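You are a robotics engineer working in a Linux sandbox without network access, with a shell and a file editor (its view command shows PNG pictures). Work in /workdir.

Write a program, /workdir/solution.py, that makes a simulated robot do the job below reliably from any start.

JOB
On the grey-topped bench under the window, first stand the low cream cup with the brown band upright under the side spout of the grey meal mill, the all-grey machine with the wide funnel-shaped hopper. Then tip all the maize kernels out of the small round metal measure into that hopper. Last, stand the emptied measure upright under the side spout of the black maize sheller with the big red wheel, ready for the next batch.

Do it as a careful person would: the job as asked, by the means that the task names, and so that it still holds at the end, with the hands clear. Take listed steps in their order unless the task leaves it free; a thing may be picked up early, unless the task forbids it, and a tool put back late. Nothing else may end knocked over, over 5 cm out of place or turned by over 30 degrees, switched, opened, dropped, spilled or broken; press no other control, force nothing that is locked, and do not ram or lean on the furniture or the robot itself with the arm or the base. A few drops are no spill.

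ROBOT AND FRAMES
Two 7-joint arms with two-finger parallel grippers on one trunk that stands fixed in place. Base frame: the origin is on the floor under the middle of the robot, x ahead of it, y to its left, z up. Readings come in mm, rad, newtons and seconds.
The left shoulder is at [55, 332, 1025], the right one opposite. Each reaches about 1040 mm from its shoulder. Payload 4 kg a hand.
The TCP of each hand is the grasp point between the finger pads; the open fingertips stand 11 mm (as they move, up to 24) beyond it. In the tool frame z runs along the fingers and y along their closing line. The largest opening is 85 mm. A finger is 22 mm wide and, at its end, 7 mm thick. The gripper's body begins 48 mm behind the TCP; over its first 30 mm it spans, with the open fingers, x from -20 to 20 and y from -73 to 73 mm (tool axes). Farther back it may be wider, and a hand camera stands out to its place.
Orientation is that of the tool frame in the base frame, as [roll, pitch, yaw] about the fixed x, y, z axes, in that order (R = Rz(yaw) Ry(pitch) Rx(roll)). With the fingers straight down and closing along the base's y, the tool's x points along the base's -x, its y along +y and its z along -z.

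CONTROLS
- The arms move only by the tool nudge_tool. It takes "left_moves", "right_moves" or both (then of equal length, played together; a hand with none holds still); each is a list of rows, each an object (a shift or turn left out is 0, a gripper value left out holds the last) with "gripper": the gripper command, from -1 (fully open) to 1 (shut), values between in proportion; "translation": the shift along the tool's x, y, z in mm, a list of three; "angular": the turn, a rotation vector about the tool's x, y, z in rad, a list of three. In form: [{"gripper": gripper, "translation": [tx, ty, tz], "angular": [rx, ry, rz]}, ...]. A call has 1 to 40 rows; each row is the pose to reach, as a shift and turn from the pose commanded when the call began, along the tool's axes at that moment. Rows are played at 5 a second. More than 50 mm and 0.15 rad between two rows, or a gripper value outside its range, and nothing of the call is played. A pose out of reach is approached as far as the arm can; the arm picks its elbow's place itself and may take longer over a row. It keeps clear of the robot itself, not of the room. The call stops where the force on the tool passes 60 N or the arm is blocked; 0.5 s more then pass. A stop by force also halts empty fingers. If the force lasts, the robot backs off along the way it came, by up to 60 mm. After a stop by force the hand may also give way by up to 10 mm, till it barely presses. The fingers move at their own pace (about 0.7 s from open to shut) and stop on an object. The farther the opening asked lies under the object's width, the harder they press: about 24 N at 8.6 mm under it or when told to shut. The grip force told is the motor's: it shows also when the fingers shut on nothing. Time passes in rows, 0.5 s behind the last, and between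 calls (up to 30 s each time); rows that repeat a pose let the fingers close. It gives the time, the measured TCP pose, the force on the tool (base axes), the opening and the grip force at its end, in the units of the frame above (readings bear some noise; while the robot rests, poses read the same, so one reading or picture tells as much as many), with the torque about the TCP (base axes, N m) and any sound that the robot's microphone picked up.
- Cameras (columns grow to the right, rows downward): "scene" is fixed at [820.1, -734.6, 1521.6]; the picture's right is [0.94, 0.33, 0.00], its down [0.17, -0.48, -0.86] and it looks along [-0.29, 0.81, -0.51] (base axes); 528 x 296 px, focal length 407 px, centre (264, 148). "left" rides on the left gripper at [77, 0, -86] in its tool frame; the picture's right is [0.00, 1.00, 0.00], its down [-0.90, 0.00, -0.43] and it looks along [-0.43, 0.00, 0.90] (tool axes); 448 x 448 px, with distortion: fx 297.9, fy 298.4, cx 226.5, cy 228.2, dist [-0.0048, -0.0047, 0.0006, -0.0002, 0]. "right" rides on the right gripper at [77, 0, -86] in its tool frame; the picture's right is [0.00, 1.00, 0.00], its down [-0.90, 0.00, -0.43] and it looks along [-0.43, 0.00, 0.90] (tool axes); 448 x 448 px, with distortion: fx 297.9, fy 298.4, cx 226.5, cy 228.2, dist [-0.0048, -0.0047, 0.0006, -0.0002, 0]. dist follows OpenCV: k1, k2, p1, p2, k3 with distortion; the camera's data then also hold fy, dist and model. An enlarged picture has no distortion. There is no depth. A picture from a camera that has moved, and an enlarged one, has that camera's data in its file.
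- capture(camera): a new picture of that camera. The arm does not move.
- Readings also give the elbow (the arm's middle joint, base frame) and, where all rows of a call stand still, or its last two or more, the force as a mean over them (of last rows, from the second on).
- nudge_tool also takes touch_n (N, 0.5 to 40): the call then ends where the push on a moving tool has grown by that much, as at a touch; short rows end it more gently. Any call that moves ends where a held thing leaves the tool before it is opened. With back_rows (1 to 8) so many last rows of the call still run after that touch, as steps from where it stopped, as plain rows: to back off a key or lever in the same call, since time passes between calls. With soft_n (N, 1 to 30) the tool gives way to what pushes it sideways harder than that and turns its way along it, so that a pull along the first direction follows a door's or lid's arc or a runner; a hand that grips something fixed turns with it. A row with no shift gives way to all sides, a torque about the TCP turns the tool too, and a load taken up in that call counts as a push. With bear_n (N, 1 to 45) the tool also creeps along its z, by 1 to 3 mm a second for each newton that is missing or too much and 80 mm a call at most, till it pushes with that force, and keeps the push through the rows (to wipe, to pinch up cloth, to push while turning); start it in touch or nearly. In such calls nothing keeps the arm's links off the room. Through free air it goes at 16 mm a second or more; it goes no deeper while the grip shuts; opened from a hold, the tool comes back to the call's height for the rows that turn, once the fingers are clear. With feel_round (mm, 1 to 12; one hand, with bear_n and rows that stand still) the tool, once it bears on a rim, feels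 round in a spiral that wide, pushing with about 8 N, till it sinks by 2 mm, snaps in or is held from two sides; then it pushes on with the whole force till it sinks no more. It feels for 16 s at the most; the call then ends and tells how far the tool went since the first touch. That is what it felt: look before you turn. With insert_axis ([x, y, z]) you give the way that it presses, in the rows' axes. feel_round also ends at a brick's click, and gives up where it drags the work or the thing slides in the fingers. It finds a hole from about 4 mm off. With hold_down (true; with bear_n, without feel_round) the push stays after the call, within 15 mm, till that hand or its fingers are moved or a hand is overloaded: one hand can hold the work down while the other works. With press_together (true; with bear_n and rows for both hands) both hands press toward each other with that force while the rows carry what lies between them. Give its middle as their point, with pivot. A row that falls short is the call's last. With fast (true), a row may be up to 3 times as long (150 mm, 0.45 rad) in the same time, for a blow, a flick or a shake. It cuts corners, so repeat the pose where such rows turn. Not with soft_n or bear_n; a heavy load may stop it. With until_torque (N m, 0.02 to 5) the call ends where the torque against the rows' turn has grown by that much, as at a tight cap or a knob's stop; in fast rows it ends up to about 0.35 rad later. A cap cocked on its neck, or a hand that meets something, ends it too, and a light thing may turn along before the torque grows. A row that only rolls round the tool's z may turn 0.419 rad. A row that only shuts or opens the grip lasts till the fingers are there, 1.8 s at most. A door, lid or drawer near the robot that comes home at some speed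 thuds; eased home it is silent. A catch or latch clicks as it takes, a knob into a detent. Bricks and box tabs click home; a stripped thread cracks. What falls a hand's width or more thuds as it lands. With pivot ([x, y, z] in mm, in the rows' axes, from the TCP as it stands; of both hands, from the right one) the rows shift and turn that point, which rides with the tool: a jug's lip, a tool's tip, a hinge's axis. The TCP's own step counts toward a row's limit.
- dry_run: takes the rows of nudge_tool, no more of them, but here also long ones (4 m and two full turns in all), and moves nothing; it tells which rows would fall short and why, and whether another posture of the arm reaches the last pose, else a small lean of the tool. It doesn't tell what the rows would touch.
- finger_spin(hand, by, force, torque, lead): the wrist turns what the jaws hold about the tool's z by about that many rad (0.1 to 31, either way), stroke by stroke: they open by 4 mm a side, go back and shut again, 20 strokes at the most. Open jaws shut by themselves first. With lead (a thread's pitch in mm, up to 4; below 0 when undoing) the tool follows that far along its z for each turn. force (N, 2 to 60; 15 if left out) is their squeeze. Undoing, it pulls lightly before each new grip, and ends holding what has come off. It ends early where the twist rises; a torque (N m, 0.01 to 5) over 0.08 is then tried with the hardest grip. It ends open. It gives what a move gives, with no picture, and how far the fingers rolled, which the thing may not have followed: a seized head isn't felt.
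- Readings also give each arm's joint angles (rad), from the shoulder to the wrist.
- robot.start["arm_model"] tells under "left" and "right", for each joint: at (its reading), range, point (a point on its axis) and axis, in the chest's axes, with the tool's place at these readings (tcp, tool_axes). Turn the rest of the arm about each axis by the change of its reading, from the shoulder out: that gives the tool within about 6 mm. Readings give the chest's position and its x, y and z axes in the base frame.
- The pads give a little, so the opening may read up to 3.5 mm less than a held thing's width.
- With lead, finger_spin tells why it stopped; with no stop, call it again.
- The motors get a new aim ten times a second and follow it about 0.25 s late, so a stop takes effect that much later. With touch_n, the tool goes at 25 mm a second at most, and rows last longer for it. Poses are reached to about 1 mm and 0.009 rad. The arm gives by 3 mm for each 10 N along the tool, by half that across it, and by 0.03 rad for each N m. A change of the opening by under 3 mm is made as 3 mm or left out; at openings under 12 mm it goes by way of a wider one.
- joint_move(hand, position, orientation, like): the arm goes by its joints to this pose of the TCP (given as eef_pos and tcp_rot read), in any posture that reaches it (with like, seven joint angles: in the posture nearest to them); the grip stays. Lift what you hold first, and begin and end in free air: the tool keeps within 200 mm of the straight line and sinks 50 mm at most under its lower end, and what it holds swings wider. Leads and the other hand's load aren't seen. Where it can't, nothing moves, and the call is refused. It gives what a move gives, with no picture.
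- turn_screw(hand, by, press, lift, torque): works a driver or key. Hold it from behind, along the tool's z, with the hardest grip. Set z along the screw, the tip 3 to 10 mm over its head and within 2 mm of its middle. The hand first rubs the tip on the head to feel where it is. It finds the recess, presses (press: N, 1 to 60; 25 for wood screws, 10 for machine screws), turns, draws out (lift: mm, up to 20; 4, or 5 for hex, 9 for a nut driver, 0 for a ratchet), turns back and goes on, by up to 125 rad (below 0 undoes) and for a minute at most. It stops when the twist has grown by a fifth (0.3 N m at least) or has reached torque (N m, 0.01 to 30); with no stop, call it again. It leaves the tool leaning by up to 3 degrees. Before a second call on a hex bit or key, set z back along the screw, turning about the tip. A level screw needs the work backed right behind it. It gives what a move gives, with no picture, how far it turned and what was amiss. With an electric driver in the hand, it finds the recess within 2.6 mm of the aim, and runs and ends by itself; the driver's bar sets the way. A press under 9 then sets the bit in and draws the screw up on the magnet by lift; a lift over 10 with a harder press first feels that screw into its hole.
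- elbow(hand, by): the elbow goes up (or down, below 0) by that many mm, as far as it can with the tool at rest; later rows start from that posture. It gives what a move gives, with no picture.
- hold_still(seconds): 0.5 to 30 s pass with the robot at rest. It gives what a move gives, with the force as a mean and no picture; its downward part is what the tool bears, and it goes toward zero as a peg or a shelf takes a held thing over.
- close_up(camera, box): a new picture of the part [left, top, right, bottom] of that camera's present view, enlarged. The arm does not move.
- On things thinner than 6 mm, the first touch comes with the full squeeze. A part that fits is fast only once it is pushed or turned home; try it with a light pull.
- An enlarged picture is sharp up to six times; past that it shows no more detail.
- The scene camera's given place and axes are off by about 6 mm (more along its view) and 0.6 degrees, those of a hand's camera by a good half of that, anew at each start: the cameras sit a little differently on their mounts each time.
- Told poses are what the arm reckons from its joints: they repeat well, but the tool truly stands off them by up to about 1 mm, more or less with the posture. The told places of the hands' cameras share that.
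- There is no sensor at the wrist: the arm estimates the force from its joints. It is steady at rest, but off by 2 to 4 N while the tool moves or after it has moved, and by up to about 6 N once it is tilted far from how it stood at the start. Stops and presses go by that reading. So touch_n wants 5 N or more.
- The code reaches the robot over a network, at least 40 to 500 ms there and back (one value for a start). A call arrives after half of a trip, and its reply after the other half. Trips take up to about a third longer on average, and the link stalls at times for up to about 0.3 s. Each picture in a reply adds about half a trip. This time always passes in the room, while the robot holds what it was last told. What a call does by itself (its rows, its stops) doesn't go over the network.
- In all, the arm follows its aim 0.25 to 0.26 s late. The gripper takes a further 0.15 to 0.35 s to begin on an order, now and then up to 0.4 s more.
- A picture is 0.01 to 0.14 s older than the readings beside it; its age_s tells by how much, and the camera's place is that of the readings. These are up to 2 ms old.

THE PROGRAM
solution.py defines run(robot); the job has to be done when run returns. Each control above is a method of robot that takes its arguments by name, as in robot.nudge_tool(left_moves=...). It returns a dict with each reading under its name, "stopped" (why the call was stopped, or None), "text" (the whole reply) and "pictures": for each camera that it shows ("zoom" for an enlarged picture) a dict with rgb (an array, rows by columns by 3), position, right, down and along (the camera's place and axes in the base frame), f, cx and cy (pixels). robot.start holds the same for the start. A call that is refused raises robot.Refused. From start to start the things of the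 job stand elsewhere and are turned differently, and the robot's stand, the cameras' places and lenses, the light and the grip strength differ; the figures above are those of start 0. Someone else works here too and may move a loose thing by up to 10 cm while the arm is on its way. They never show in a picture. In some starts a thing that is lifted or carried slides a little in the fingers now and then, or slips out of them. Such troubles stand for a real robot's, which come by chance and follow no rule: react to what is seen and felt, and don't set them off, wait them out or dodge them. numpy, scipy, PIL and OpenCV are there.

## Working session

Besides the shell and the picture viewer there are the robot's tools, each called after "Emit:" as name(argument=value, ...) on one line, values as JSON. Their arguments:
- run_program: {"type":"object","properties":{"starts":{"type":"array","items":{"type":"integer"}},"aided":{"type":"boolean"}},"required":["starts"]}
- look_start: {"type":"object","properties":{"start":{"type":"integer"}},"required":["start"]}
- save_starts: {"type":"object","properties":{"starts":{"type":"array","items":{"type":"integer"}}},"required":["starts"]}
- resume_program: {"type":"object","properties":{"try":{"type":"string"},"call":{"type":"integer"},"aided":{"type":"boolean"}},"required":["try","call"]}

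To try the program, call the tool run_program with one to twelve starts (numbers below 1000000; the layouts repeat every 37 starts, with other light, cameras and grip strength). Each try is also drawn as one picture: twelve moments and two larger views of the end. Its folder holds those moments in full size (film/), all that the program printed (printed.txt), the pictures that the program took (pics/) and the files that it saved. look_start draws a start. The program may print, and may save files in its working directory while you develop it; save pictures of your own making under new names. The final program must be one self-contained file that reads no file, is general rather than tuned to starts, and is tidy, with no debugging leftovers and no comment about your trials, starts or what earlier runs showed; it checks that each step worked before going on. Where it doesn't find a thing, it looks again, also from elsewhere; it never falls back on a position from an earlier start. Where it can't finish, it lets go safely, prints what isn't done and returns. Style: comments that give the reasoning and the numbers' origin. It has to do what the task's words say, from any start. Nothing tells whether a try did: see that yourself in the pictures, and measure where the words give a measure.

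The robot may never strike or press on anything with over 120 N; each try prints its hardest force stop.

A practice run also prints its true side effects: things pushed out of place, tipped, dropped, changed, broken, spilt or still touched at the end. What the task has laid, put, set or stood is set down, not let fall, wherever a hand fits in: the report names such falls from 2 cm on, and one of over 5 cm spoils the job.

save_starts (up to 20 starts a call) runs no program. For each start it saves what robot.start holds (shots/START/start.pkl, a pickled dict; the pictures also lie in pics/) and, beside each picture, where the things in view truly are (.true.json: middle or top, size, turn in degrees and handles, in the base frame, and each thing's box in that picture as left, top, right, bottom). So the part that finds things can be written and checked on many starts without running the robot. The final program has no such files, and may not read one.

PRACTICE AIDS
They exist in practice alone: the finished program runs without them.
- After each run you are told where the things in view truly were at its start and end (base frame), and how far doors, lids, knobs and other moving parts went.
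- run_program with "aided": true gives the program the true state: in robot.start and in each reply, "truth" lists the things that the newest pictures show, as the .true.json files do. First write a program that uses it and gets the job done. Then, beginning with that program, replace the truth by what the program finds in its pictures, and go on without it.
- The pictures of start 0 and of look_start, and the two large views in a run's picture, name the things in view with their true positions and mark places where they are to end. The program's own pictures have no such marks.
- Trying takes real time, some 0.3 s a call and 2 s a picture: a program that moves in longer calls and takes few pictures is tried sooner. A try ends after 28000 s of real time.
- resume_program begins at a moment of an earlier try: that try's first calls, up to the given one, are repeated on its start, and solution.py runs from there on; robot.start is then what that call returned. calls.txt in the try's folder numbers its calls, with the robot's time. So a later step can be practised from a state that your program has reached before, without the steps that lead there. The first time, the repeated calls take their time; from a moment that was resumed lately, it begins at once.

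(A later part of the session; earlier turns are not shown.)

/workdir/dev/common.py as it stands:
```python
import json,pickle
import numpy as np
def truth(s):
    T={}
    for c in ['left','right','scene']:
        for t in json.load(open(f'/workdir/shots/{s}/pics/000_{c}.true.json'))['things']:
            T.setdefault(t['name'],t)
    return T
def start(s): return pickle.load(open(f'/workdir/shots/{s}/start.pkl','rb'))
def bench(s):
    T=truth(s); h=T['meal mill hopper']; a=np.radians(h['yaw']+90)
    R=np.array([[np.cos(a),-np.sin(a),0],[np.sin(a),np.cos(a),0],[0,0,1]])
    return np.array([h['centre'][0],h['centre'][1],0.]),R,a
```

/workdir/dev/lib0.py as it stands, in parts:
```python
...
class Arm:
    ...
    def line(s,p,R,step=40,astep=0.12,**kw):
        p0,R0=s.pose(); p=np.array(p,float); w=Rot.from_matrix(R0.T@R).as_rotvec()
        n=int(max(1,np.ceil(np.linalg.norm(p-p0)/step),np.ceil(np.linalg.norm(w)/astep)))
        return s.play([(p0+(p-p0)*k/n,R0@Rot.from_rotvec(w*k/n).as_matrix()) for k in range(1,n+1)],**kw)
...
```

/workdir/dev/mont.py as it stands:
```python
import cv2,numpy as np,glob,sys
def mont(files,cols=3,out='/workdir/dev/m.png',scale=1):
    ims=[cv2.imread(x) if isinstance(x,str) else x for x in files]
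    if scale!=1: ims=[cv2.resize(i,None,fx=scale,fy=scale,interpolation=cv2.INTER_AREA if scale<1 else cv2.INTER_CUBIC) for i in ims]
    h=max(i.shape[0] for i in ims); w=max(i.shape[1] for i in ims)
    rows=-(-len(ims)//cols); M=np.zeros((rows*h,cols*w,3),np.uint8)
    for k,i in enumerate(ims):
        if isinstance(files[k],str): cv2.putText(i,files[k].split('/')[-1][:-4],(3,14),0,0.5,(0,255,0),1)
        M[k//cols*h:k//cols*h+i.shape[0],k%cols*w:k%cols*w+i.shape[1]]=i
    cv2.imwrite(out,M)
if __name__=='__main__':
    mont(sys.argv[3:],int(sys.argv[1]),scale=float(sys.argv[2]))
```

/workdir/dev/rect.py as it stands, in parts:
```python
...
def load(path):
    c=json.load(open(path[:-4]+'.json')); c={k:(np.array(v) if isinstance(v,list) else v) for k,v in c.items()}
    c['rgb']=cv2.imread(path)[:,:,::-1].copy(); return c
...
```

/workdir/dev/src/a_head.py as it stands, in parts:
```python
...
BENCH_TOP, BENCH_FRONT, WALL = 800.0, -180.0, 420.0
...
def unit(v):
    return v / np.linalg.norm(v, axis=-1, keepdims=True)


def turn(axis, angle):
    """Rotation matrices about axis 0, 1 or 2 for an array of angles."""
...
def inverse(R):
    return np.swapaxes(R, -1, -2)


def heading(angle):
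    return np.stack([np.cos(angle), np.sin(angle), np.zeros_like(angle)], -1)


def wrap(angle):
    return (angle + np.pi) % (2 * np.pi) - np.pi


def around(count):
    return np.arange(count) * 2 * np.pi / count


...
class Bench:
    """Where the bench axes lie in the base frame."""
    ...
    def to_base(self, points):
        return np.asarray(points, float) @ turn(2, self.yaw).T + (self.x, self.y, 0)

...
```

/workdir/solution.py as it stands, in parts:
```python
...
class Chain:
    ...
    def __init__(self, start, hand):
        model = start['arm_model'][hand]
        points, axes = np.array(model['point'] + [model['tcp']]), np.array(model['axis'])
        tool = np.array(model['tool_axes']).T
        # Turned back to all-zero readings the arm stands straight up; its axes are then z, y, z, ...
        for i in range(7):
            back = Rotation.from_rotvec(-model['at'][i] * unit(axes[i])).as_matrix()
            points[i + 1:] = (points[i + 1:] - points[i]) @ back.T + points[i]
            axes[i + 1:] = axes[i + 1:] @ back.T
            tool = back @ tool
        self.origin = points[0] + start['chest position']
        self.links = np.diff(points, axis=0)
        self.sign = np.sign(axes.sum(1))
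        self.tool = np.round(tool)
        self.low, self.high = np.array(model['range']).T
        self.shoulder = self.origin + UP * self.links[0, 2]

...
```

Emit:
resume_program(try="008_start3", call=63)

```text
start 3: the program ran to its end; ended at 116 s after 8 calls; force stops 8, the hardest at 79 N; side effects: maize measure tipped; maize measure is still touched; picture: runs/009_start3/film.png
truly, at the start (base frame, mm): cider cup middle [874.0, -539.0, 829.0], turned -9.0 degrees; meal mill cup spot top [482.0, -437.0, 800.0], turned -135.0 degrees; maize measure middle [806.0, -273.0, 835.0], turned 101.0 degrees; meal mill hopper middle [566.0, -354.0, 1029.0], turned -135.0 degrees; sheller cup spot top [742.0, -177.0, 800.0], turned -135.0 degrees; meal mill crank middle [491.0, -279.0, 875.0], turned to 0.0 degrees (shut 0.0, open 360.0); sausage filler crank middle [267.0, -479.0, 862.0], turned to 0.0 degrees (shut 0.0, open 360.0)
truly, at the end (base frame, mm): cider cup middle [479.0, -424.0, 829.0], turned 98.0 degrees; maize measure middle [544.0, -384.0, 1111.0], turned -108.0 degrees; meal mill hopper middle [566.0, -354.0, 1029.0], turned -135.0 degrees; sheller cup spot top [742.0, -177.0, 800.0], turned -135.0 degrees; meal mill crank middle [491.0, -279.0, 875.0], turned to 0.0 degrees (shut 0.0, open 360.0); sheller crank middle [797.0, -34.0, 945.0], turned to -0.0 degrees (shut 0.0, open 360.0); sausage filler crank middle [267.0, -479.0, 862.0], turned to 0.0 degrees (shut 0.0, open 360.0)
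truly, parts that move: meal mill crank turns from 0 (shut) to 360 (open) degrees: 0 at the start, 0 to 0 on the way, 0 at the end; sausage filler crank turns from 0 (shut) to 360 (open) degrees: 0 at the start, 0 to 0 on the way, 0 at the end; sheller crank turns from 0 (shut) to 360 (open) degrees: -0 at the start, -0 to -0 on the way, -0 at the end
True
now [ 3.009 -0.588  2.145  1.688  1.599  1.857  0.073]
ask [ 3.009 -0.838  2.145  1.688  1.599  1.857  0.073] got [ 3.049 -0.724  2.157  1.651  1.593  1.878  0.112] stopped (right hand): the force on the tool passed its limit at 60 N (the readings are from after the stop); the commanded pose is now the measured one
ask [ 3.009 -0.838  2.145  1.688  1.599  1.85   0.073] got [ 3.019 -0.738  2.115  1.6    1.559  1.871  0.215] stopped (right hand): the force on the tool passed its limit at 69 N (the readings are from after the stop); the commanded pose is now the measured one
ask [ 3.009 -0.838  2.145  1.688  1.599  1.9    0.073] got [ 3.019 -0.759  2.103  1.557  1.543  1.902  0.246] stopped (right hand): the force on the tool passed its limit at 79 N (the readings are from after the stop); the commanded pose is now the measured one
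ask [ 3.009 -0.838  2.145  1.688  1.599  1.93   0.073] got [ 3.012 -0.78   2.072  1.55   1.562  1.936  0.236] stopped (right hand): the force on the tool passed its limit at 74 N (the readings are from after the stop); the commanded pose is now the measured one
ask [ 3.009 -0.838  2.145  1.688  1.599  1.96   0.073] got [ 3.016 -0.785  2.072  1.553  1.576  1.951  0.223] stopped (right hand): the force on the tool passed its limit at 71 N (the readings are from after the stop); the commanded pose is now the measured one
ask [ 3.009 -0.838  2.145  1.688  1.599  1.99   0.073] got [ 3.033 -0.799  2.086  1.541  1.58   1.99   0.211] stopped (right hand): the force on the tool passed its limit at 63 N (the readings are from after the stop); the commanded pose is now the measured one
ask [ 3.009 -0.838  2.145  1.688  1.599  2.02   0.073] got [ 3.056 -0.808  2.105  1.55   1.595  2.023  0.183] stopped (right hand): the force on the tool passed its limit at 64 N (the readings are from after the stop); the commanded pose is now the measured one
ask [ 3.009 -0.838  2.145  1.688  1.599  2.04   0.073] got [ 3.061 -0.812  2.105  1.566  1.607  2.042  0.173] stopped (right hand): the force on the tool passed its limit at 69 N (the readings are from after the stop); the commanded pose is now the measured one
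```

```bash
cd /workdir; cp dev/aided_v1.py solution.py; cat > dev/src/b_see.py <<'E'


# ------------------------------------------------------------------------------------------------
# Seeing. There is no depth, but the heights of all rims are known, so a rim is found by laying its
# circle over the picture and asking how well the picture's edges run along it.
# ------------------------------------------------------------------------------------------------
def sample(image, pixels):
    """The image's values at pixels (..., 2); zero outside it."""
    flat = np.float32(pixels).reshape(-1, 2)
    rows = np.resize(flat, (len(flat) // 1024 + 1, 1024, 2))        # remap wants a picture-shaped map
    values = cv2.remap(image, rows, None, cv2.INTER_LINEAR)
    return values.reshape(-1, *image.shape[2:])[:len(flat)].reshape(pixels.shape[:-1] + image.shape[2:])


class View:
    """A picture and its camera."""

    def __init__(self, picture):
        self.eye = np.array(picture['position'])
        self.axes = np.array([picture[name] for name in ('right', 'down', 'along')]).T
        self.focal = np.array([picture['f'], picture.get('fy', picture['f'])])
        self.centre = np.array([picture['cx'], picture['cy']]) - 0.5
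        self.dist = picture.get('dist', np.zeros(5))
        # In logarithms, shade leaves a surface's hue and its edges' contrast alone. The offset calms
        # the grain in the dark.
        r, g, b = np.log(np.float32(picture['rgb']) + 12).transpose(2, 0, 1)
        self.colour = np.dstack([(r + g + b) / 3, r - g, g - b])
        self.clear = np.ones(r.shape, np.float32)
        self.fields = {}

    def project(self, points):
        local = np.float32(points - self.eye) @ np.float32(self.axes)
        depth = np.maximum(local[..., 2], 1)
        x, y = local[..., 0] / depth, local[..., 1] / depth
        k1, k2, p1, p2, k3 = np.float32(self.dist)
        rr = np.minimum(x * x + y * y, 2)
        gain = 1 + rr * (k1 + rr * (k2 + rr * k3))
        x, y = x * gain + 2 * p1 * x * y + p2 * (rr + 2 * x * x), y * gain + p1 * (rr + 2 * y * y) + 2 * p2 * x * y
        pixels = np.stack([x, y], -1) * np.float32(self.focal) + np.float32(self.centre)
        return np.where(local[..., 2:] > 1, np.clip(pixels, -9999, 9999), -9999)

    def edges(self, blur):
        """Per pixel the edge's direction, as a doubled angle, with a length that saturates at 1."""
        if blur not in self.fields:
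            smooth = cv2.GaussianBlur(self.colour * np.float32([1, 2, 2]), (0, 0), 0.7)
            dx, dy = (cv2.Sobel(smooth, -1, *order, scale=1 / 8) for order in ((1, 0), (0, 1)))
            tensor = np.dstack([(dx * dx - dy * dy).sum(2), (2 * dx * dy).sum(2), (dx * dx + dy * dy).sum(2)])
            field = tensor[..., :2] / (tensor[..., 2:] + 0.035 ** 2)
            self.fields[blur] = cv2.GaussianBlur(field, (0, 0), blur) * self.clear[..., None]
        return self.fields[blur]

    def along(self, curve, blur=0.5):
        """For each piece of curves (..., points, 3): 1 on a clear edge that runs with it, 0 in clutter."""
        pixels = self.project(curve)
        tx, ty = np.moveaxis(unit(np.diff(pixels, axis=-2) + 1e-6), -1, 0)
        field = sample(self.edges(blur), (pixels[..., 1:, :] + pixels[..., :-1, :]) / 2)
        return field[..., 0] * (ty * ty - tx * tx) - field[..., 1] * 2 * tx * ty

    def at(self, image, points):
        return sample(image, self.project(points))


def circle(radius, pieces=32):
    """A closed level polygon round the origin whose sides' middles lie at this radius."""
    return heading(np.linspace(0, 2 * np.pi, pieces + 1)) * radius / np.cos(np.pi / pieces)
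E
cat > dev/p1.py <<'E'
import os; os.environ['OMP_NUM_THREADS']=os.environ['OPENBLAS_NUM_THREADS']='1'
from common import *
import time
exec(open('src/a_head.py').read()+open('src/b_see.py').read())
np.set_printoptions(precision=2,suppress=True,linewidth=200)
for s in range(37):
    st=start(s); V=View(st['pictures']['scene']); o,R,a=bench(s); B=Bench(o[0],o[1],a); t=time.time()
    xs=np.arange(-300,1200,6.); ys=np.arange(-1000,1000,6.)
    G=np.stack(np.broadcast_arrays(xs[:,None],ys,1071.),-1)
    S=V.along(G[:,:,None]+circle(63,20),0.8).mean(-1)
    pk=np.argwhere(S==ndimage.maximum_filter(S,7)); pk=pk[np.argsort(-S[tuple(pk.T)])][:200]
    d=np.linalg.norm(G[tuple(pk.T)][:,:2]-o[:2],axis=1); k=np.argmax(d<35)
    wheel=B.to_base(circle(98)[:,[2,0,1]]+(-52,390,965)); c=V.at(V.colour,wheel); 
    fl=V.at(V.colour,B.to_base([(-215,v,800) for v in range(-300,500,50)])); be=V.at(V.colour,B.to_base([(-160,v,800) for v in range(-300,500,50)]))
    print(s,o[:2],round(np.degrees(a)),'rank',k,round(d[k]),S[tuple(pk[[k,0,1]].T)],'wheel',np.percentile(c[:,1]-c[:,2],[30,60,85]),'floor',np.median(fl,0),'bench',np.median(be,0),'fill',V.at(V.colour,B.to_base([(-20,-300,940.)]))[0],round(time.time()-t,1))
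E
cd dev; python3 p1.py
```

```text
0 [650. 150.] 0 rank 0 3 [0.75 0.75 0.53] wheel [0.   0.22 0.58] floor [4.24 0.5  0.4 ] bench [5.36 0.07 0.11] fill [5.02 0.64 0.29] 0.3
1 [650. 150.] 0 rank 0 4 [0.82 0.82 0.53] wheel [0.   0.02 0.48] floor [3.88 0.32 0.28] bench [ 5.14 -0.03  0.07] fill [4.92 0.65 0.33] 0.2
2 [ 650. -150.] 0 rank 0 10 [0.8  0.8  0.48] wheel [0.02 0.39 0.58] floor [4.34 0.3  0.41] bench [5.29 0.06 0.15] fill [4.82 0.78 0.32] 0.2
3 [ 566. -354.] -45 rank 0 13 [0.73 0.73 0.61] wheel [-0.03  0.2   0.59] floor [3.96 0.19 0.33] bench [5.31 0.07 0.14] fill [4.94 0.72 0.37] 0.2
4 [ 566. -354.] -45 rank 0 9 [0.69 0.69 0.61] wheel [0.03 0.61 0.73] floor [3.99 0.25 0.39] bench [5.25 0.08 0.12] fill [4.87 0.66 0.25] 0.2
5 [750. -50.] 0 rank 0 13 [0.79 0.79 0.44] wheel [0.01 0.05 0.57] floor [4.01 0.26 0.16] bench [5.25 0.08 0.13] fill [5.32 0.2  0.17] 0.2
6 [ 566. -354.] -45 rank 0 21 [0.65 0.65 0.55] wheel [0.04 0.4  0.63] floor [4.01 0.33 0.43] bench [5.29 0.1  0.12] fill [4.48 0.82 0.31] 0.2
7 [650.  50.] 0 rank 0 2 [0.7  0.7  0.53] wheel [0.1  0.28 0.47] floor [4.02 0.45 0.4 ] bench [5.37 0.1  0.13] fill [4.94 0.75 0.36] 0.2
8 [700.   0.] 0 rank 0 8 [0.73 0.73 0.53] wheel [0.09 0.41 0.48] floor [3.92 0.44 0.41] bench [5.19 0.07 0.11] fill [4.85 0.72 0.36] 0.2
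9 [650. -50.] 0 rank 0 11 [0.74 0.74 0.4 ] wheel [-0.03  0.06  0.14] floor [4.   0.33 0.34] bench [5.28 0.04 0.08] fill [4.75 0.75 0.32] 0.2
10 [ 650. -150.] 0 rank 0 14 [0.81 0.81 0.52] wheel [0.04 0.08 0.56] floor [4.18 0.28 0.23] bench [5.09 0.1  0.12] fill [4.88 0.77 0.34] 0.2
11 [ 566. -354.] -45 rank 0 16 [0.86 0.86 0.53] wheel [-0.01  0.06  0.46] floor [4.38 0.18 0.23] bench [ 5.39 -0.04  0.03] fill [5.01 0.58 0.22] 0.2
12 [650.  50.] 0 rank 0 12 [0.69 0.69 0.43] wheel [0.01 0.09 0.2 ] floor [4.43 0.35 0.34] bench [5.42 0.05 0.1 ] fill [5.44 0.15 0.13] 0.2
13 [495. 495.] 45 rank 0 10 [0.64 0.64 0.51] wheel [-0.05  0.05  0.47] floor [3.96 0.46 0.41] bench [5.26 0.08 0.12] fill [5.03 0.67 0.33] 0.2
14 [ 495. -424.] -45 rank 0 11 [0.71 0.71 0.59] wheel [-0.07  0.55  0.65] floor [4.1  0.11 0.15] bench [5.06 0.04 0.1 ] fill [4.61 0.82 0.4 ] 0.2
15 [ 566. -354.] -45 rank 0 17 [0.71 0.71 0.49] wheel [-0.02  0.46  0.66] floor [3.81 0.13 0.17] bench [5.13 0.11 0.15] fill [4.73 0.69 0.33] 0.2
16 [650.  50.] 0 rank 0 18 [0.82 0.82 0.48] wheel [0.04 0.08 0.63] floor [4.34 0.31 0.26] bench [5.11 0.08 0.1 ] fill [5.32 0.31 0.19] 0.2
17 [ 650. -150.] 0 rank 0 14 [0.77 0.77 0.44] wheel [0.04 0.1  0.54] floor [3.89 0.4  0.32] bench [5.43 0.08 0.08] fill [4.98 0.74 0.33] 0.2
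18 [ 566. -354.] -45 rank 0 8 [0.79 0.79 0.42] wheel [0.04 0.11 0.56] floor [4.24 0.32 0.32] bench [5.04 0.08 0.11] fill [5.35 0.26 0.15] 0.2
19 [ 566. -354.] -45 rank 0 3 [0.77 0.77 0.41] wheel [0.04 0.13 0.55] floor [3.99 0.42 0.35] bench [5.   0.1  0.13] fill [5.07 0.52 0.24] 0.2
20 [ 650. -150.] 0 rank 0 9 [0.75 0.75 0.49] wheel [0.   0.16 0.49] floor [3.71 0.49 0.37] bench [5.31 0.12 0.12] fill [0. 0. 0.] 0.2
21 [650. -50.] 0 rank 0 9 [0.82 0.82 0.42] wheel [0.06 0.13 0.64] floor [4.14 0.28 0.28] bench [5.18 0.1  0.11] fill [5.3  0.31 0.17] 0.2
22 [354. 566.] 45 rank 0 13 [0.71 0.71 0.55] wheel [-0.    0.42  0.65] floor [3.67 0.11 0.17] bench [5.37 0.02 0.04] fill [5.24 0.14 0.11] 0.2
23 [ 700. -200.] 0 rank 0 16 [0.71 0.71 0.43] wheel [-0.05  0.29  0.6 ] floor [3.94 0.41 0.37] bench [5.27 0.06 0.1 ] fill [4.75 0.77 0.32] 0.2
24 [650. -50.] 0 rank 0 4 [0.86 0.86 0.43] wheel [-0.01  0.07  0.11] floor [3.9  0.35 0.31] bench [5.26 0.06 0.13] fill [5.24 0.37 0.21] 0.3
25 [495. 495.] 45 rank 0 14 [0.76 0.76 0.48] wheel [-0.06 -0.    0.06] floor [4.08 0.35 0.28] bench [5.11 0.07 0.09] fill [5.11 0.55 0.32] 0.2
26 [650. -50.] 0 rank 0 11 [0.85 0.85 0.43] wheel [0.08 0.13 0.63] floor [4.28 0.31 0.27] bench [5.34 0.07 0.09] fill [5.39 0.21 0.18] 0.2
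27 [ 200. -700.] 270 rank 0 2 [0.68 0.68 0.35] wheel [0.07 0.19 0.53] floor [4.23 0.15 0.14] bench [5.07 0.1  0.14] fill [5.07 0.62 0.32] 0.2
28 [424. 495.] 45 rank 0 11 [0.66 0.66 0.54] wheel [0.06 0.08 0.25] floor [4.11 0.43 0.36] bench [5.34 0.09 0.11] fill [5.08 0.62 0.26] 0.2
29 [ 700. -100.] 0 rank 0 6 [0.86 0.86 0.5 ] wheel [-0.01  0.02  0.13] floor [4.18 0.31 0.26] bench [5.25 0.08 0.13] fill [5.1  0.56 0.27] 0.2
30 [424. 495.] 45 rank 0 11 [0.71 0.71 0.45] wheel [0.19 0.53 0.66] floor [3.94 0.43 0.37] bench [5.37 0.03 0.08] fill [4.88 0.69 0.3 ] 0.2
31 [700.   0.] 0 rank 0 3 [0.77 0.77 0.46] wheel [0.01 0.11 0.19] floor [4.07 0.39 0.39] bench [5.39 0.07 0.16] fill [5.2  0.44 0.26] 0.2
32 [650. -50.] 0 rank 0 9 [0.77 0.77 0.4 ] wheel [0.05 0.48 0.57] floor [4.07 0.38 0.38] bench [5.32 0.1  0.14] fill [5.13 0.54 0.31] 0.2
33 [566. 495.] 45 rank 0 2 [0.8  0.8  0.51] wheel [-0.02  0.05  0.38] floor [4.2  0.39 0.34] bench [5.46 0.01 0.09] fill [5.11 0.53 0.26] 0.2
34 [424. 566.] 45 rank 0 10 [0.7  0.7  0.54] wheel [0.06 0.22 0.58] floor [3.87 0.25 0.31] bench [5.24 0.05 0.07] fill [5.18 0.13 0.16] 0.2
35 [650. -50.] 0 rank 0 23 [0.85 0.85 0.48] wheel [-0.01  0.04  0.41] floor [4.52 0.14 0.11] bench [5.28 0.05 0.09] fill [4.47 0.75 0.27] 0.2
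36 [566. 495.] 45 rank 0 13 [0.68 0.68 0.56] wheel [0.3  0.51 0.6 ] floor [4.37 0.22 0.31] bench [5.4  0.09 0.1 ] fill [5.31 0.38 0.07] 0.2
```

Emit:
save_starts(starts=[37,38,39,40,43,48,51,59,65,67,71,73,102,110,139,147,176,184,88,96])

```text
shots/37: start.pkl, pics/000_scene.true.json, pics/000_right.true.json, pics/000_left.true.json
shots/38: start.pkl, pics/000_scene.true.json, pics/000_right.true.json, pics/000_left.true.json
shots/39: start.pkl, pics/000_scene.true.json, pics/000_right.true.json, pics/000_left.true.json
shots/40: start.pkl, pics/000_scene.true.json, pics/000_right.true.json, pics/000_left.true.json
shots/43: start.pkl, pics/000_scene.true.json, pics/000_right.true.json, pics/000_left.true.json
shots/48: start.pkl, pics/000_scene.true.json, pics/000_right.true.json, pics/000_left.true.json
shots/51: start.pkl, pics/000_scene.true.json, pics/000_right.true.json, pics/000_left.true.json
shots/59: start.pkl, pics/000_scene.true.json, pics/000_right.true.json, pics/000_left.true.json
shots/65: start.pkl, pics/000_scene.true.json, pics/000_right.true.json, pics/000_left.true.json
shots/67: start.pkl, pics/000_scene.true.json, pics/000_right.true.json, pics/000_left.true.json
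shots/71: start.pkl, pics/000_scene.true.json, pics/000_right.true.json, pics/000_left.true.json
shots/73: start.pkl, pics/000_scene.true.json, pics/000_right.true.json, pics/000_left.true.json
shots/102: start.pkl, pics/000_scene.true.json, pics/000_right.true.json, pics/000_left.true.json
shots/110: start.pkl, pics/000_scene.true.json, pics/000_right.true.json, pics/000_left.true.json
shots/139: start.pkl, pics/000_scene.true.json, pics/000_right.true.json, pics/000_left.true.json
shots/147: start.pkl, pics/000_scene.true.json, pics/000_right.true.json, pics/000_left.true.json
shots/176: start.pkl, pics/000_scene.true.json, pics/000_right.true.json, pics/000_left.true.json
shots/184: start.pkl, pics/000_scene.true.json, pics/000_right.true.json, pics/000_left.true.json
shots/88: start.pkl, pics/000_scene.true.json, pics/000_right.true.json, pics/000_left.true.json
shots/96: start.pkl, pics/000_scene.true.json, pics/000_right.true.json, pics/000_left.true.json
```

```bash
cd /workdir/dev; python3 - <<'E'
from common import *
for s in [37,38,39,40,65,102,139,176,73,110]:
    a,b=start(s),start(s%37); 
    print(s,a['pictures']['scene']['position'],b['pictures']['scene']['position'],a['pictures']['scene']['f'],b['pictures']['scene']['f'],truth(s)['meal mill hopper']['centre'],truth(s%37)['meal mill hopper']['centre'],truth(s).get('cider cup',{}).get('centre'),truth(s%37).get('cider cup',{}).get('centre'),a['pictures']['left']['f'],a['pictures']['left']['cx'],a['pictures']['left']['position'])
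E
cd ..; python3 dev/mont.py 4 0.85 $(for s in 37 38 39 40 43 48 51 59 65 67 71 73 102 110 139 147 176 184 88 96; do ls shots/$s/pics/*scene.png; done)
```

```text
37 [ 861.1 -602.3 1678. ] [ 820.1 -734.6 1521.6] 406.6 406.6 [650.0, 150.0, 1029.0] [650.0, 150.0, 1029.0] [913.0, 289.0, 829.0] [913.0, 289.0, 829.0] 297.9 226.5 [ 296.5  334.9 1214.7]
38 [ 850.1 -686.5 1540.9] [ 880.7  760.1 1572.3] 406.6 312.0 [650.0, 150.0, 1029.0] [650.0, 150.0, 1029.0] [856.0, 285.0, 829.0] [856.0, 285.0, 829.0] 297.9 226.5 [ 297.1  335.2 1215.1]
39 [ 964.2 -567.1 1659.7] [ 987.1 -515.9 1690.8] 327.3 330.1 [650.0, -150.0, 1029.0] [650.0, -150.0, 1029.0] [706.0, -3.0, 829.0] [706.0, -3.0, 829.0] 297.9 226.5 [ 297.2  335.1 1215.1]
40 [  -74.3 -1168.6  1840.6] [ 306.9  397.2 1814.9] 406.6 406.6 [566.0, -354.0, 1029.0] [566.0, -354.0, 1029.0] [874.0, -539.0, 829.0] [874.0, -539.0, 829.0] 297.9 226.5 [ 296.   335.5 1215. ]
65 [ 843.8 -336.5 1806.6] [ 987.  -404.8 1644.3] 379.7 406.6 [424.0, 495.0, 1029.0] [424.0, 495.0, 1029.0] [548.0, 701.0, 829.0] [548.0, 701.0, 829.0] 297.9 226.5 [ 296.5  335.2 1215.2]
102 [ 865.  -505.  1617.2] [ 987.  -404.8 1644.3] 406.6 406.6 [424.0, 495.0, 1029.0] [424.0, 495.0, 1029.0] [548.0, 701.0, 829.0] [548.0, 701.0, 829.0] 297.9 226.5 [ 296.3  335.6 1214.8]
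139 [1105.3  376.3 1888.5] [ 987.  -404.8 1644.3] 350.2 406.6 [424.0, 495.0, 1029.0] [424.0, 495.0, 1029.0] [548.0, 701.0, 829.0] [548.0, 701.0, 829.0] 297.9 226.5 [ 296.9  336.1 1214.6]
176 [-337.9  365.7 1805.3] [ 987.  -404.8 1644.3] 406.6 406.6 [424.0, 495.0, 1029.0] [424.0, 495.0, 1029.0] [548.0, 701.0, 829.0] [548.0, 701.0, 829.0] 297.9 226.5 [ 296.8  334.8 1214.6]
73 [1061.   664.2 1806.9] [ 700.1 -462.8 1734.9] 331.6 301.2 [566.0, 495.0, 1029.0] [566.0, 495.0, 1029.0] [622.0, 651.0, 829.0] [622.0, 651.0, 829.0] 297.9 226.5 [  86.2  654.9 1214.5]
110 [ 770.1 -671.6 2012.2] [ 700.1 -462.8 1734.9] 394.5 301.2 [566.0, 495.0, 1029.0] [566.0, 495.0, 1029.0] [622.0, 651.0, 829.0] [622.0, 651.0, 829.0] 297.9 226.5 [  86.3  655.8 1214.9]
```

View /workdir/dev/m.png

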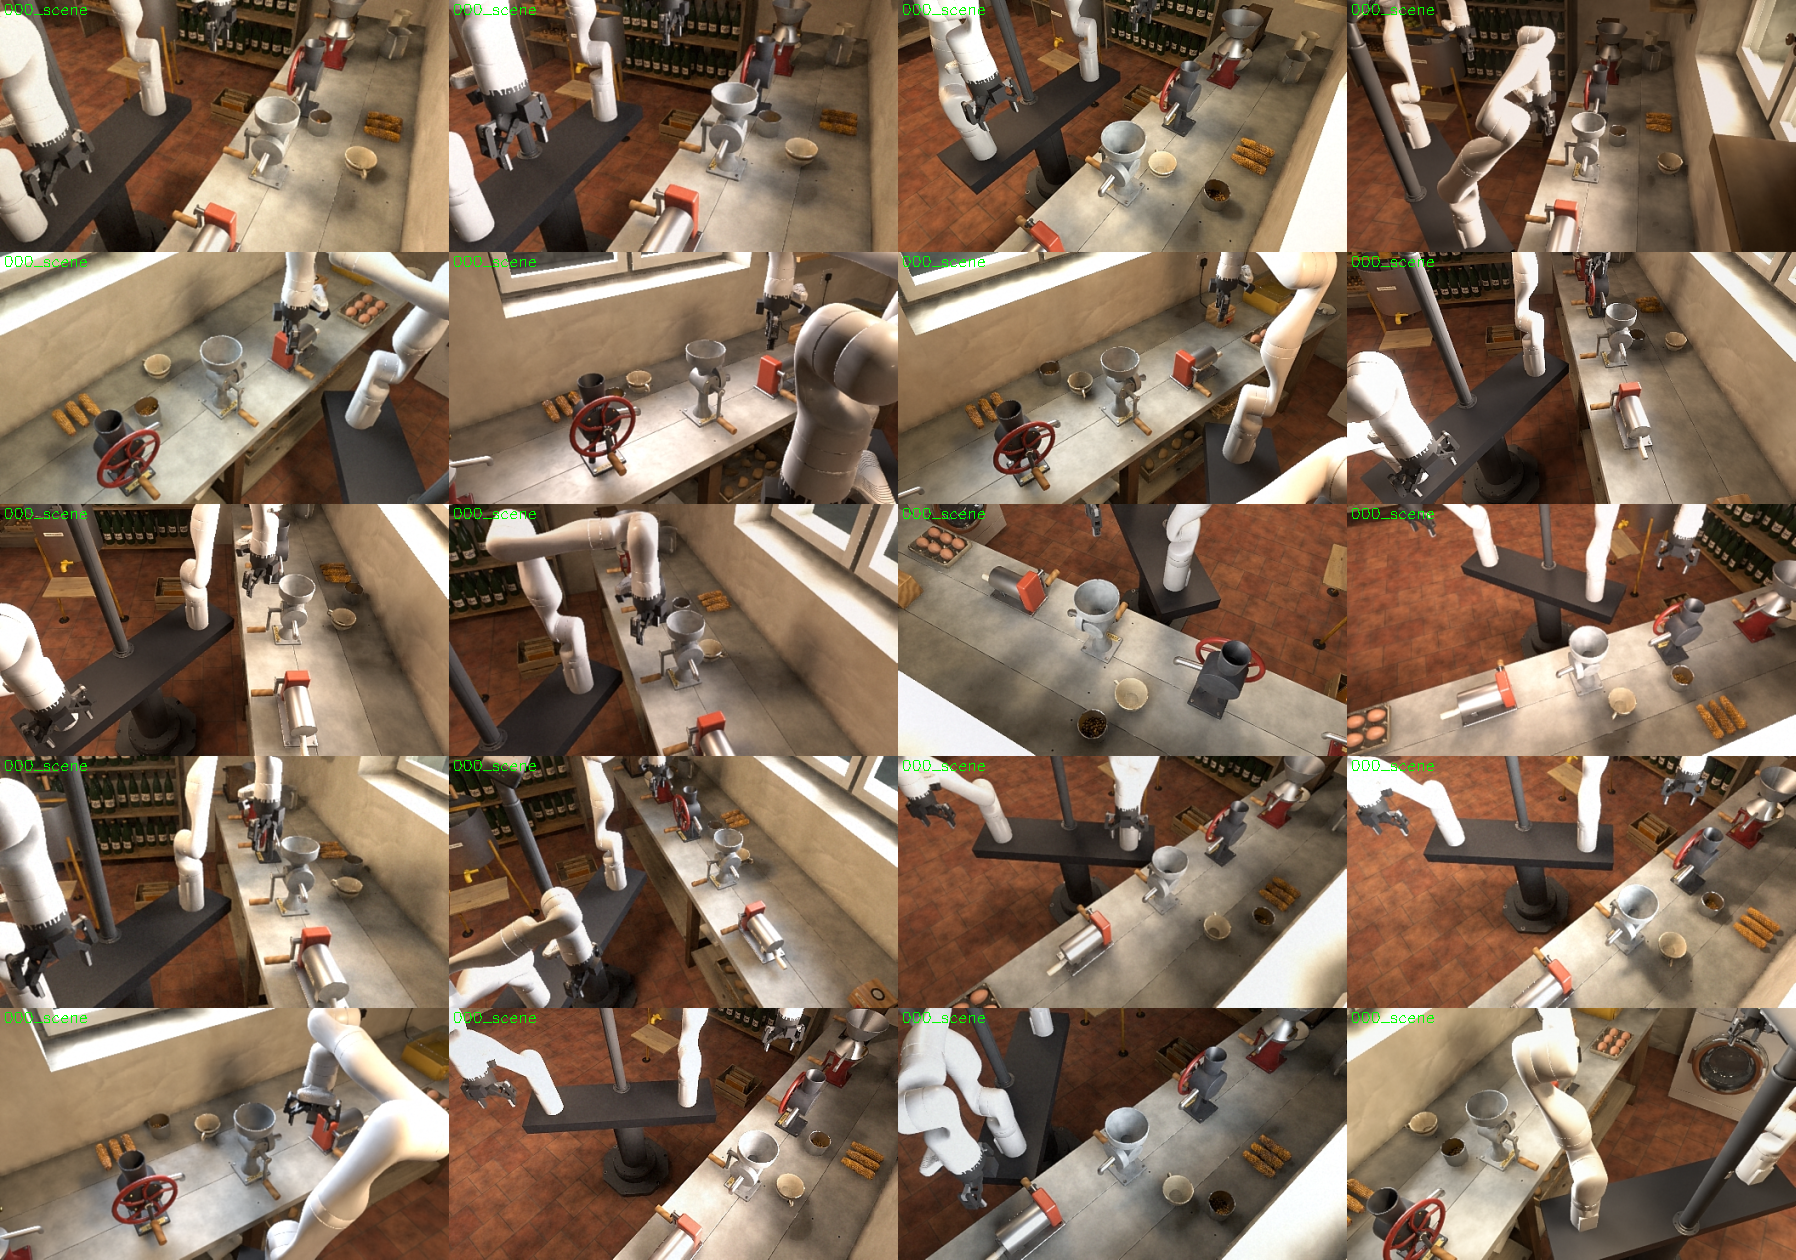

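```bash
cd /workdir/dev; cat > env.py <<'E'
import os; os.environ['OMP_NUM_THREADS']=os.environ['OPENBLAS_NUM_THREADS']='1'
from common import *
import time,glob
from mont import mont
exec(''.join(open(f).read() for f in sorted(glob.glob('/workdir/dev/src/[a-e]_*.py'))))
np.set_printoptions(precision=2,suppress=True,linewidth=200)
SHOTS=sorted(int(os.path.basename(p)) for p in glob.glob('/workdir/shots/*'))
def tbench(s):
    o,R,a=bench(s); return Bench(o[0],o[1],a)
def runs(pat='00[78]*'):
    for p in sorted(glob.glob(f'/workdir/runs/{pat}/data.pkl')):
        yield int(p.split('start')[1].split('/')[0]), pickle.load(open(p,'rb'))
def draw(pic,V,curves,sc=2,col=(0,255,0),im=None):
    if im is None: im=cv2.resize(pic['rgb'][:,:,::-1],None,fx=sc,fy=sc,interpolation=cv2.INTER_CUBIC)
    for c in curves: cv2.polylines(im,[np.int32(((V.project(c)+.5)*sc-.5)*16)],False,col,1,cv2.LINE_AA,4)
    return im
E
cat > p2.py <<'E'
from env import *
D=[]
pics=[(s,start(s)['pictures']['scene']) for s in SHOTS]+[(s,e['pic']) for s,d in runs() for e in d if e['tag']=='survey']
for s,pic in pics:
    V=View(pic); B=tbench(s)
    g=np.stack(np.broadcast_arrays(np.arange(-30,30,1.)[:,None],np.arange(-30,30,1.),1071.),-1).reshape(-1,3)
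    S=V.along(B.to_base(g[:,None]+circle(63)),0.6).mean(-1); o=B.to_base(g[S.argmax()]); D.append((V,Bench(o[0],o[1],B.yaw),S.max(),g[S.argmax()]))
n=len(SHOTS)
print('survey errs',np.array([d[3][:2] for d in D[n:]]).T, np.array([d[2] for d in D[n:]]))
def fit(f,x0,D,name):
    x=np.array(x0,float)
    for blur in (2.5,1.2):
        r=optimize.minimize(lambda x:-np.mean([V.along(B.to_base(f(x)),blur).mean() for V,B,_,_ in D]),x,method='Nelder-Mead',options=dict(initial_simplex=x+np.r_[np.zeros((1,len(x))),3*np.eye(len(x))],xatol=.2,fatol=1e-4)); x=r.x
    print(name,x,-r.fun)
for DD in (D[:n],D[n:],D):
    fit(lambda x:circle(x[3])+x[:3],(0,390,1090,36),DD,'inlet')
    fit(lambda x:circle(x[3])[:,[2,0,1]]+x[:3],(-52,390,965,104),DD,'wheel')
    for u in (-180,20,220,420): fit(lambda x:np.array([(x[0],v,800) for v in range(-300,600,30)]),(u,),DD,'line')
for r in range(58,70): print(r,np.mean([V.along(B.to_base(circle(r)+(0,0,1071))).mean() for V,B,_,_ in D[n:]]))
E
python3 p2.py
```

```text
survey errs [[ 4. -5. -4. -6.  4.  4.  3.  5.  4.  6. -3. -2. -2. -1.  2.  0.  3.  4.  5. -6. -5. -5.]
 [-1. -3. -4. -1. -1. -5. -5.  0.  2.  3.  1.  1.  0.  4.  3.  0. -4. -9. -9.  2.  1.  1.]] [0.81 0.31 0.32 0.31 0.81 0.84 0.84 0.29 0.29 0.3  0.86 0.83 0.82 0.76 0.41 0.41 0.81 0.39 0.37 0.8  0.83 0.84]
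inlet [   1.27  392.9  1093.12   34.64] 0.38357657194137573
wheel [-51.96 391.5  964.85  94.69] 0.4762488305568695
line [-179.06] 0.5117067694664001
line [20.94] 0.18693043291568756
line [219.44] 0.2757991552352905
line [425.81] 0.3849053978919983
inlet [   9.    394.03 1081.46   34.99] 0.4527205228805542
wheel [-42.41 399.29 942.98 103.29] 0.5040528774261475
line [-179.25] 0.21603132784366608
line [20.19] 0.3222861588001251
line [216.44] 0.3563980758190155
line [424.88] 0.5069388151168823
inlet [   0.41  392.24 1092.37   34.9 ] 0.3551369905471802
wheel [-50.91 389.62 963.43  95.92] 0.4727621078491211
line [-179.25] 0.42931652069091797
line [20.75] 0.22412708401679993
line [218.5] 0.2914620041847229
line [425.62] 0.4187784790992737
58 0.30652508
59 0.38820112
60 0.4419185
61 0.49332097
62 0.58235925
63 0.61248857
64 0.55210733
65 0.43962824
66 0.31656176
67 0.20775336
68 0.12527335
69 0.06676651
```

```bash
cd /workdir/dev; cat > p3.py <<'E'
from env import *
def lengthwise(u,z=BENCH_TOP): return np.array([(u, v, z) for v in range(-300, 620, 40)],float)
HOPPER_RIM = circle(63) + (0,0,1071); INLET_RIM = circle(35,20) + (0,390,1092); WHEEL = circle(95)[:, [2,0,1]] + (-52,390,965)
CASE=np.array([(u,-300,z) for u in (-50,-20,10) for z in (900,935)],float)
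def parts(V,poses,blur):
    def laid(c): return c@inverse(turn(2,poses[:,2]))+(poses*(1,1,0))[:,None]
    red=np.clip((V.colour[...,1]-V.colour[...,2]-0.15)/0.2,0,1); red=cv2.dilate(red,np.ones((3,3)))
    warm=np.clip((V.colour[...,1]-0.15)/0.15,0,1)
    return np.stack([V.along(laid(c),blur).mean(-1) for c in (HOPPER_RIM,INLET_RIM,lengthwise(-180),lengthwise(20),lengthwise(220),lengthwise(425))]+[V.at(red,laid(WHEEL)).mean(-1),V.at(red,laid(CASE)).mean(-1),(V.at(warm,laid(lengthwise(-260)))-V.at(warm,laid(lengthwise(-140)))).mean(-1)],-1)
W=np.array([2,.7,.7,.4,.4,.4,1,.5,.5])
for s in SHOTS:
    V=View(start(s)['pictures']['scene']); B=tbench(s); t=time.time()
    xs=np.arange(-1100,1100,6.); G=np.stack(np.broadcast_arrays(xs[:,None],xs,1071.),-1)
    S=V.along(G[:,:,None]+circle(63,20),0.8).mean(-1)
    pk=np.argwhere(S==ndimage.maximum_filter(S,7)); pk=G[tuple(pk[np.argsort(-S[tuple(pk.T)])][:12].T)]
    poses=np.array([(x,y,a) for x,y,_ in pk for a in around(360)])
    P=parts(V,poses,1.5); sc=P@W; k=sc.argmax()
    far=(np.linalg.norm(poses[:,:2]-poses[k,:2],axis=1)>60)|(np.abs(wrap(poses[:,2]-poses[k,2]))>.2)
    print(s,(poses[k,:2]-(B.x,B.y)).round(),round(np.degrees(wrap(poses[k,2]-B.yaw))),round(sc[k],2),round(sc[far].max(),2),P[k],round(time.time()-t,1))
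E
python3 p3.py
```

```text
0 [-4.  4.] 0 3.16 1.84 [0.53 0.16 0.36 0.19 0.15 0.53 0.5  0.93 0.86] 0.5
1 [-4. -8.] 0 3.27 1.94 [0.67 0.48 0.41 0.12 0.09 0.3  0.34 0.97 0.53] 0.4
2 [ 2. -8.] 0 3.4 1.87 [0.62 0.35 0.4  0.15 0.26 0.25 0.54 1.   0.66] 0.4
3 [ 8. 10.] 0 3.9 2.08 [0.64 0.59 0.41 0.18 0.15 0.5  0.95 1.   0.29] 0.3
4 [8. 4.] 0 3.87 2.04 [0.58 0.67 0.41 0.23 0.15 0.39 0.97 1.   0.35] 0.4
5 [-8.  0.] 0 2.95 1.92 [ 0.69  0.3   0.3   0.2   0.19 -0.    0.44  0.67  0.44] 0.3
6 [-16. -14.] -1 3.27 1.7 [0.49 0.33 0.48 0.1  0.14 0.29 0.89 0.82 0.41] 0.4
7 [2. 2.] 0 3.66 1.95 [0.58 0.26 0.59 0.05 0.24 0.48 0.69 0.91 0.89] 0.4
8 [ 0. 10.] 0 3.85 2.14 [0.59 0.27 0.63 0.24 0.26 0.62 0.76 0.98 0.7 ] 0.3
9 [ 2. 12.] 0 3.49 1.9 [0.65 0.42 0.4  0.22 0.36 0.44 0.58 0.78 0.49] 0.3
10 [-10.   4.] 0 3.31 2.35 [0.67 0.27 0.45 0.21 0.32 0.   0.49 1.   0.54] 0.4
11 [-10.  16.] -1 3.73 1.83 [0.66 0.58 0.48 0.06 0.21 0.1  0.73 0.97 0.62] 0.3
12 [  8. -10.] 0 3.48 1.99 [0.65 0.44 0.34 0.26 0.39 0.34 0.59 0.67 0.63] 0.5
13 [7. 7.] -1 3.74 2.24 [0.51 0.29 0.66 0.2  0.22 0.52 0.88 0.88 0.71] 0.3
14 [7. 2.] 0 3.44 1.9 [0.56 0.49 0.25 0.19 0.2  0.45 0.86 1.   0.22] 0.3
15 [ 8. 16.] 0 3.34 2.25 [0.59 0.49 0.22 0.21 0.2  0.48 0.79 1.   0.01] 0.4
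16 [-10.   8.] 0 3.02 1.96 [ 0.65  0.13  0.37  0.29  0.33 -0.01  0.55  0.54  0.6 ] 0.3
17 [ 2. 10.] 0 3.54 2.1 [0.68 0.12 0.48 0.17 0.29 0.46 0.6  0.99 0.57] 0.3
18 [2. 4.] 0 3.35 2.0 [0.7  0.18 0.33 0.18 0.3  0.61 0.54 0.65 0.58] 0.5
19 [2. 4.] 0 3.64 2.25 [0.73 0.27 0.41 0.2  0.34 0.49 0.6  0.8  0.6 ] 0.4
20 [2. 4.] -1 3.34 1.77 [0.57 0.07 0.72 0.22 0.2  0.47 0.8  0.31 0.66] 0.3
21 [-10.   0.] 0 3.2 2.1 [ 0.7   0.41  0.37  0.21  0.22 -0.01  0.51  0.7   0.46] 0.3
22 [10.  2.] -1 3.03 1.92 [0.61 0.4  0.32 0.26 0.33 0.29 0.84 0.07 0.17] 0.4
23 [  6. -12.] -1 3.06 2.14 [0.6  0.04 0.32 0.17 0.27 0.5  0.74 0.33 0.65] 0.3
24 [ 2. -6.] -1 3.28 1.89 [0.64 0.47 0.15 0.15 0.34 0.38 0.55 0.72 0.64] 0.5
25 [ 7. 13.] 0 3.36 1.81 [0.63 0.54 0.54 0.31 0.46 0.03 0.48 0.55 0.53] 0.4
26 [ -4. -12.] 1 3.38 2.08 [0.66 0.37 0.32 0.19 0.26 0.41 0.58 0.66 0.62] 0.3
27 [ 2. -4.] 1 3.24 1.83 [0.58 0.42 0.23 0.23 0.3  0.47 0.63 0.8  0.4 ] 0.3
28 [-6.  7.] -1 3.02 1.73 [ 0.51  0.04  0.49 -0.05  0.17  0.46  0.53  0.99  0.72] 0.3
29 [0. 8.] 0 3.43 1.99 [0.68 0.46 0.38 0.2  0.41 0.07 0.52 0.81 0.58] 0.3
30 [ 6. -5.] 0 4.17 1.93 [0.56 0.56 0.64 0.2  0.37 0.63 0.91 1.   0.64] 0.4
31 [ 0. -2.] 0 3.47 1.8 [0.63 0.37 0.44 0.27 0.37 0.42 0.57 0.74 0.56] 0.3
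32 [  2. -12.] 0 3.54 1.94 [0.7  0.41 0.48 0.18 0.29 0.45 0.58 0.56 0.58] 0.3
33 [-4.  1.] 0 3.58 1.75 [0.67 0.49 0.54 0.26 0.43 0.32 0.51 0.64 0.57] 0.3
34 [ 6. -4.] -1 3.4 1.71 [0.55 0.5  0.53 0.2  0.22 0.63 1.   0.   0.32] 0.4
35 [-10.  24.] 0 2.5 1.79 [ 0.67  0.19  0.26  0.09  0.18 -0.    0.43  0.15  0.45] 0.3
36 [  2. -11.] 0 3.59 2.0 [0.5  0.13 0.74 0.05 0.1  0.52 0.98 0.9  0.58] 0.4
37 [14.  4.] 0 3.83 1.92 [0.6  0.32 0.59 0.25 0.26 0.55 0.77 0.71 0.91] 0.3
38 [-10.  40.] 0 2.97 2.06 [ 0.62 -0.21  0.44  0.15 -0.02  0.22  0.5   0.89  0.95] 0.3
39 [ 2. -2.] 0 3.55 1.97 [0.69 0.27 0.32 0.2  0.37 0.42 0.58 1.   0.54] 0.3
40 [  2. -20.] -1 3.9 1.89 [0.55 0.26 0.7  0.01 0.31 0.64 0.94 0.99 0.59] 0.3
43 [-4.  4.] -1 3.7 2.06 [0.69 0.56 0.36 0.18 0.17 0.53 0.88 0.67 0.2 ] 0.3
48 [2. 4.] 0 3.83 2.15 [0.59 0.57 0.43 0.24 0.19 0.28 0.97 1.   0.4 ] 0.4
51 [-5. 14.] 0 3.93 2.08 [0.56 0.63 0.56 0.31 0.11 0.54 0.96 1.   0.27] 0.4
59 [-20.   2.] 0 3.33 1.7 [ 0.53 -0.14  0.66  0.03  0.31  0.52  0.77  0.77  0.81] 0.3
65 [-6. -5.] 0 2.79 1.65 [ 0.52 -0.08  0.83  0.06  0.37  0.55  0.    0.95  0.72] 0.3
67 [-18.  25.] 0 2.63 1.56 [ 0.52 -0.18  0.63  0.09  0.31  0.55  0.01  0.99  0.78] 0.3
71 [-12.   2.] 0 3.79 1.85 [0.66 0.63 0.29 0.26 0.33 0.   0.74 1.   0.67] 0.4
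73 [-4.  1.] 0 3.54 2.12 [0.7  0.55 0.53 0.17 0.36 0.   0.46 0.74 0.68] 0.5
88 [-11. -10.] 0 3.69 2.03 [0.67 0.53 0.48 0.21 0.21 0.47 0.54 1.   0.49] 0.4
96 [22. -4.] -1 2.82 1.8 [0.6  0.38 0.37 0.21 0.27 0.35 0.6  0.15 0.15] 0.3
102 [ -6. -11.] 1 3.0 1.63 [ 0.58 -0.15  0.74  0.09  0.12  0.44  0.36  0.92  0.71] 0.4
110 [ 2. 37.] 0 3.65 2.04 [0.6  0.09 0.59 0.07 0.08 0.57 0.98 0.75 0.66] 0.4
139 [-18.  -5.] 0 3.07 1.6 [0.59 0.06 0.44 0.09 0.33 0.72 0.51 0.79 0.36] 0.5
147 [20. -5.] 1 3.37 1.84 [0.62 0.39 0.43 0.25 0.07 0.29 0.6  0.73 0.69] 0.4
176 [ 0. -5.] 0 3.77 2.26 [0.68 0.54 0.46 0.18 0.21 0.51 0.84 1.   0.03] 0.4
184 [-10.   7.] 0 3.52 1.64 [0.55 0.11 0.67 0.21 0.37 0.4  0.89 0.38 0.79] 0.4
```

```bash
cd /workdir/dev; cat > p4.py <<'E'
from env import *
R=dict(runs()); 
def med(L): return np.uint8(np.mean(L,0))[:,:,::-1].copy()
a=med([start(s)['pictures'][h]['rgb'] for s in SHOTS for h in('left','right')])
b=med([e['pic']['rgb'] for d in R.values() for e in d if e['cam']!='scene' and 30<e['width']<38 ])
c=med([e['pic']['rgb'] for d in R.values() for e in d if e['cam']!='scene' and 4<e['width']<14])
ims=[]
for im in (a,b,c):
    im=cv2.resize(im,None,fx=1.4,fy=1.4); im=np.uint8(255*(im/255)**.7)
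    for k in range(0,448,50):
        cv2.line(im,(int(k*1.4),0),(int(k*1.4),999),(0,255,0),1); cv2.line(im,(0,int(k*1.4)),(999,int(k*1.4)),(0,255,0),1)
    ims.append(im)
mont(ims,3)
E
python3 p4.py
```

```text
(no output)
```

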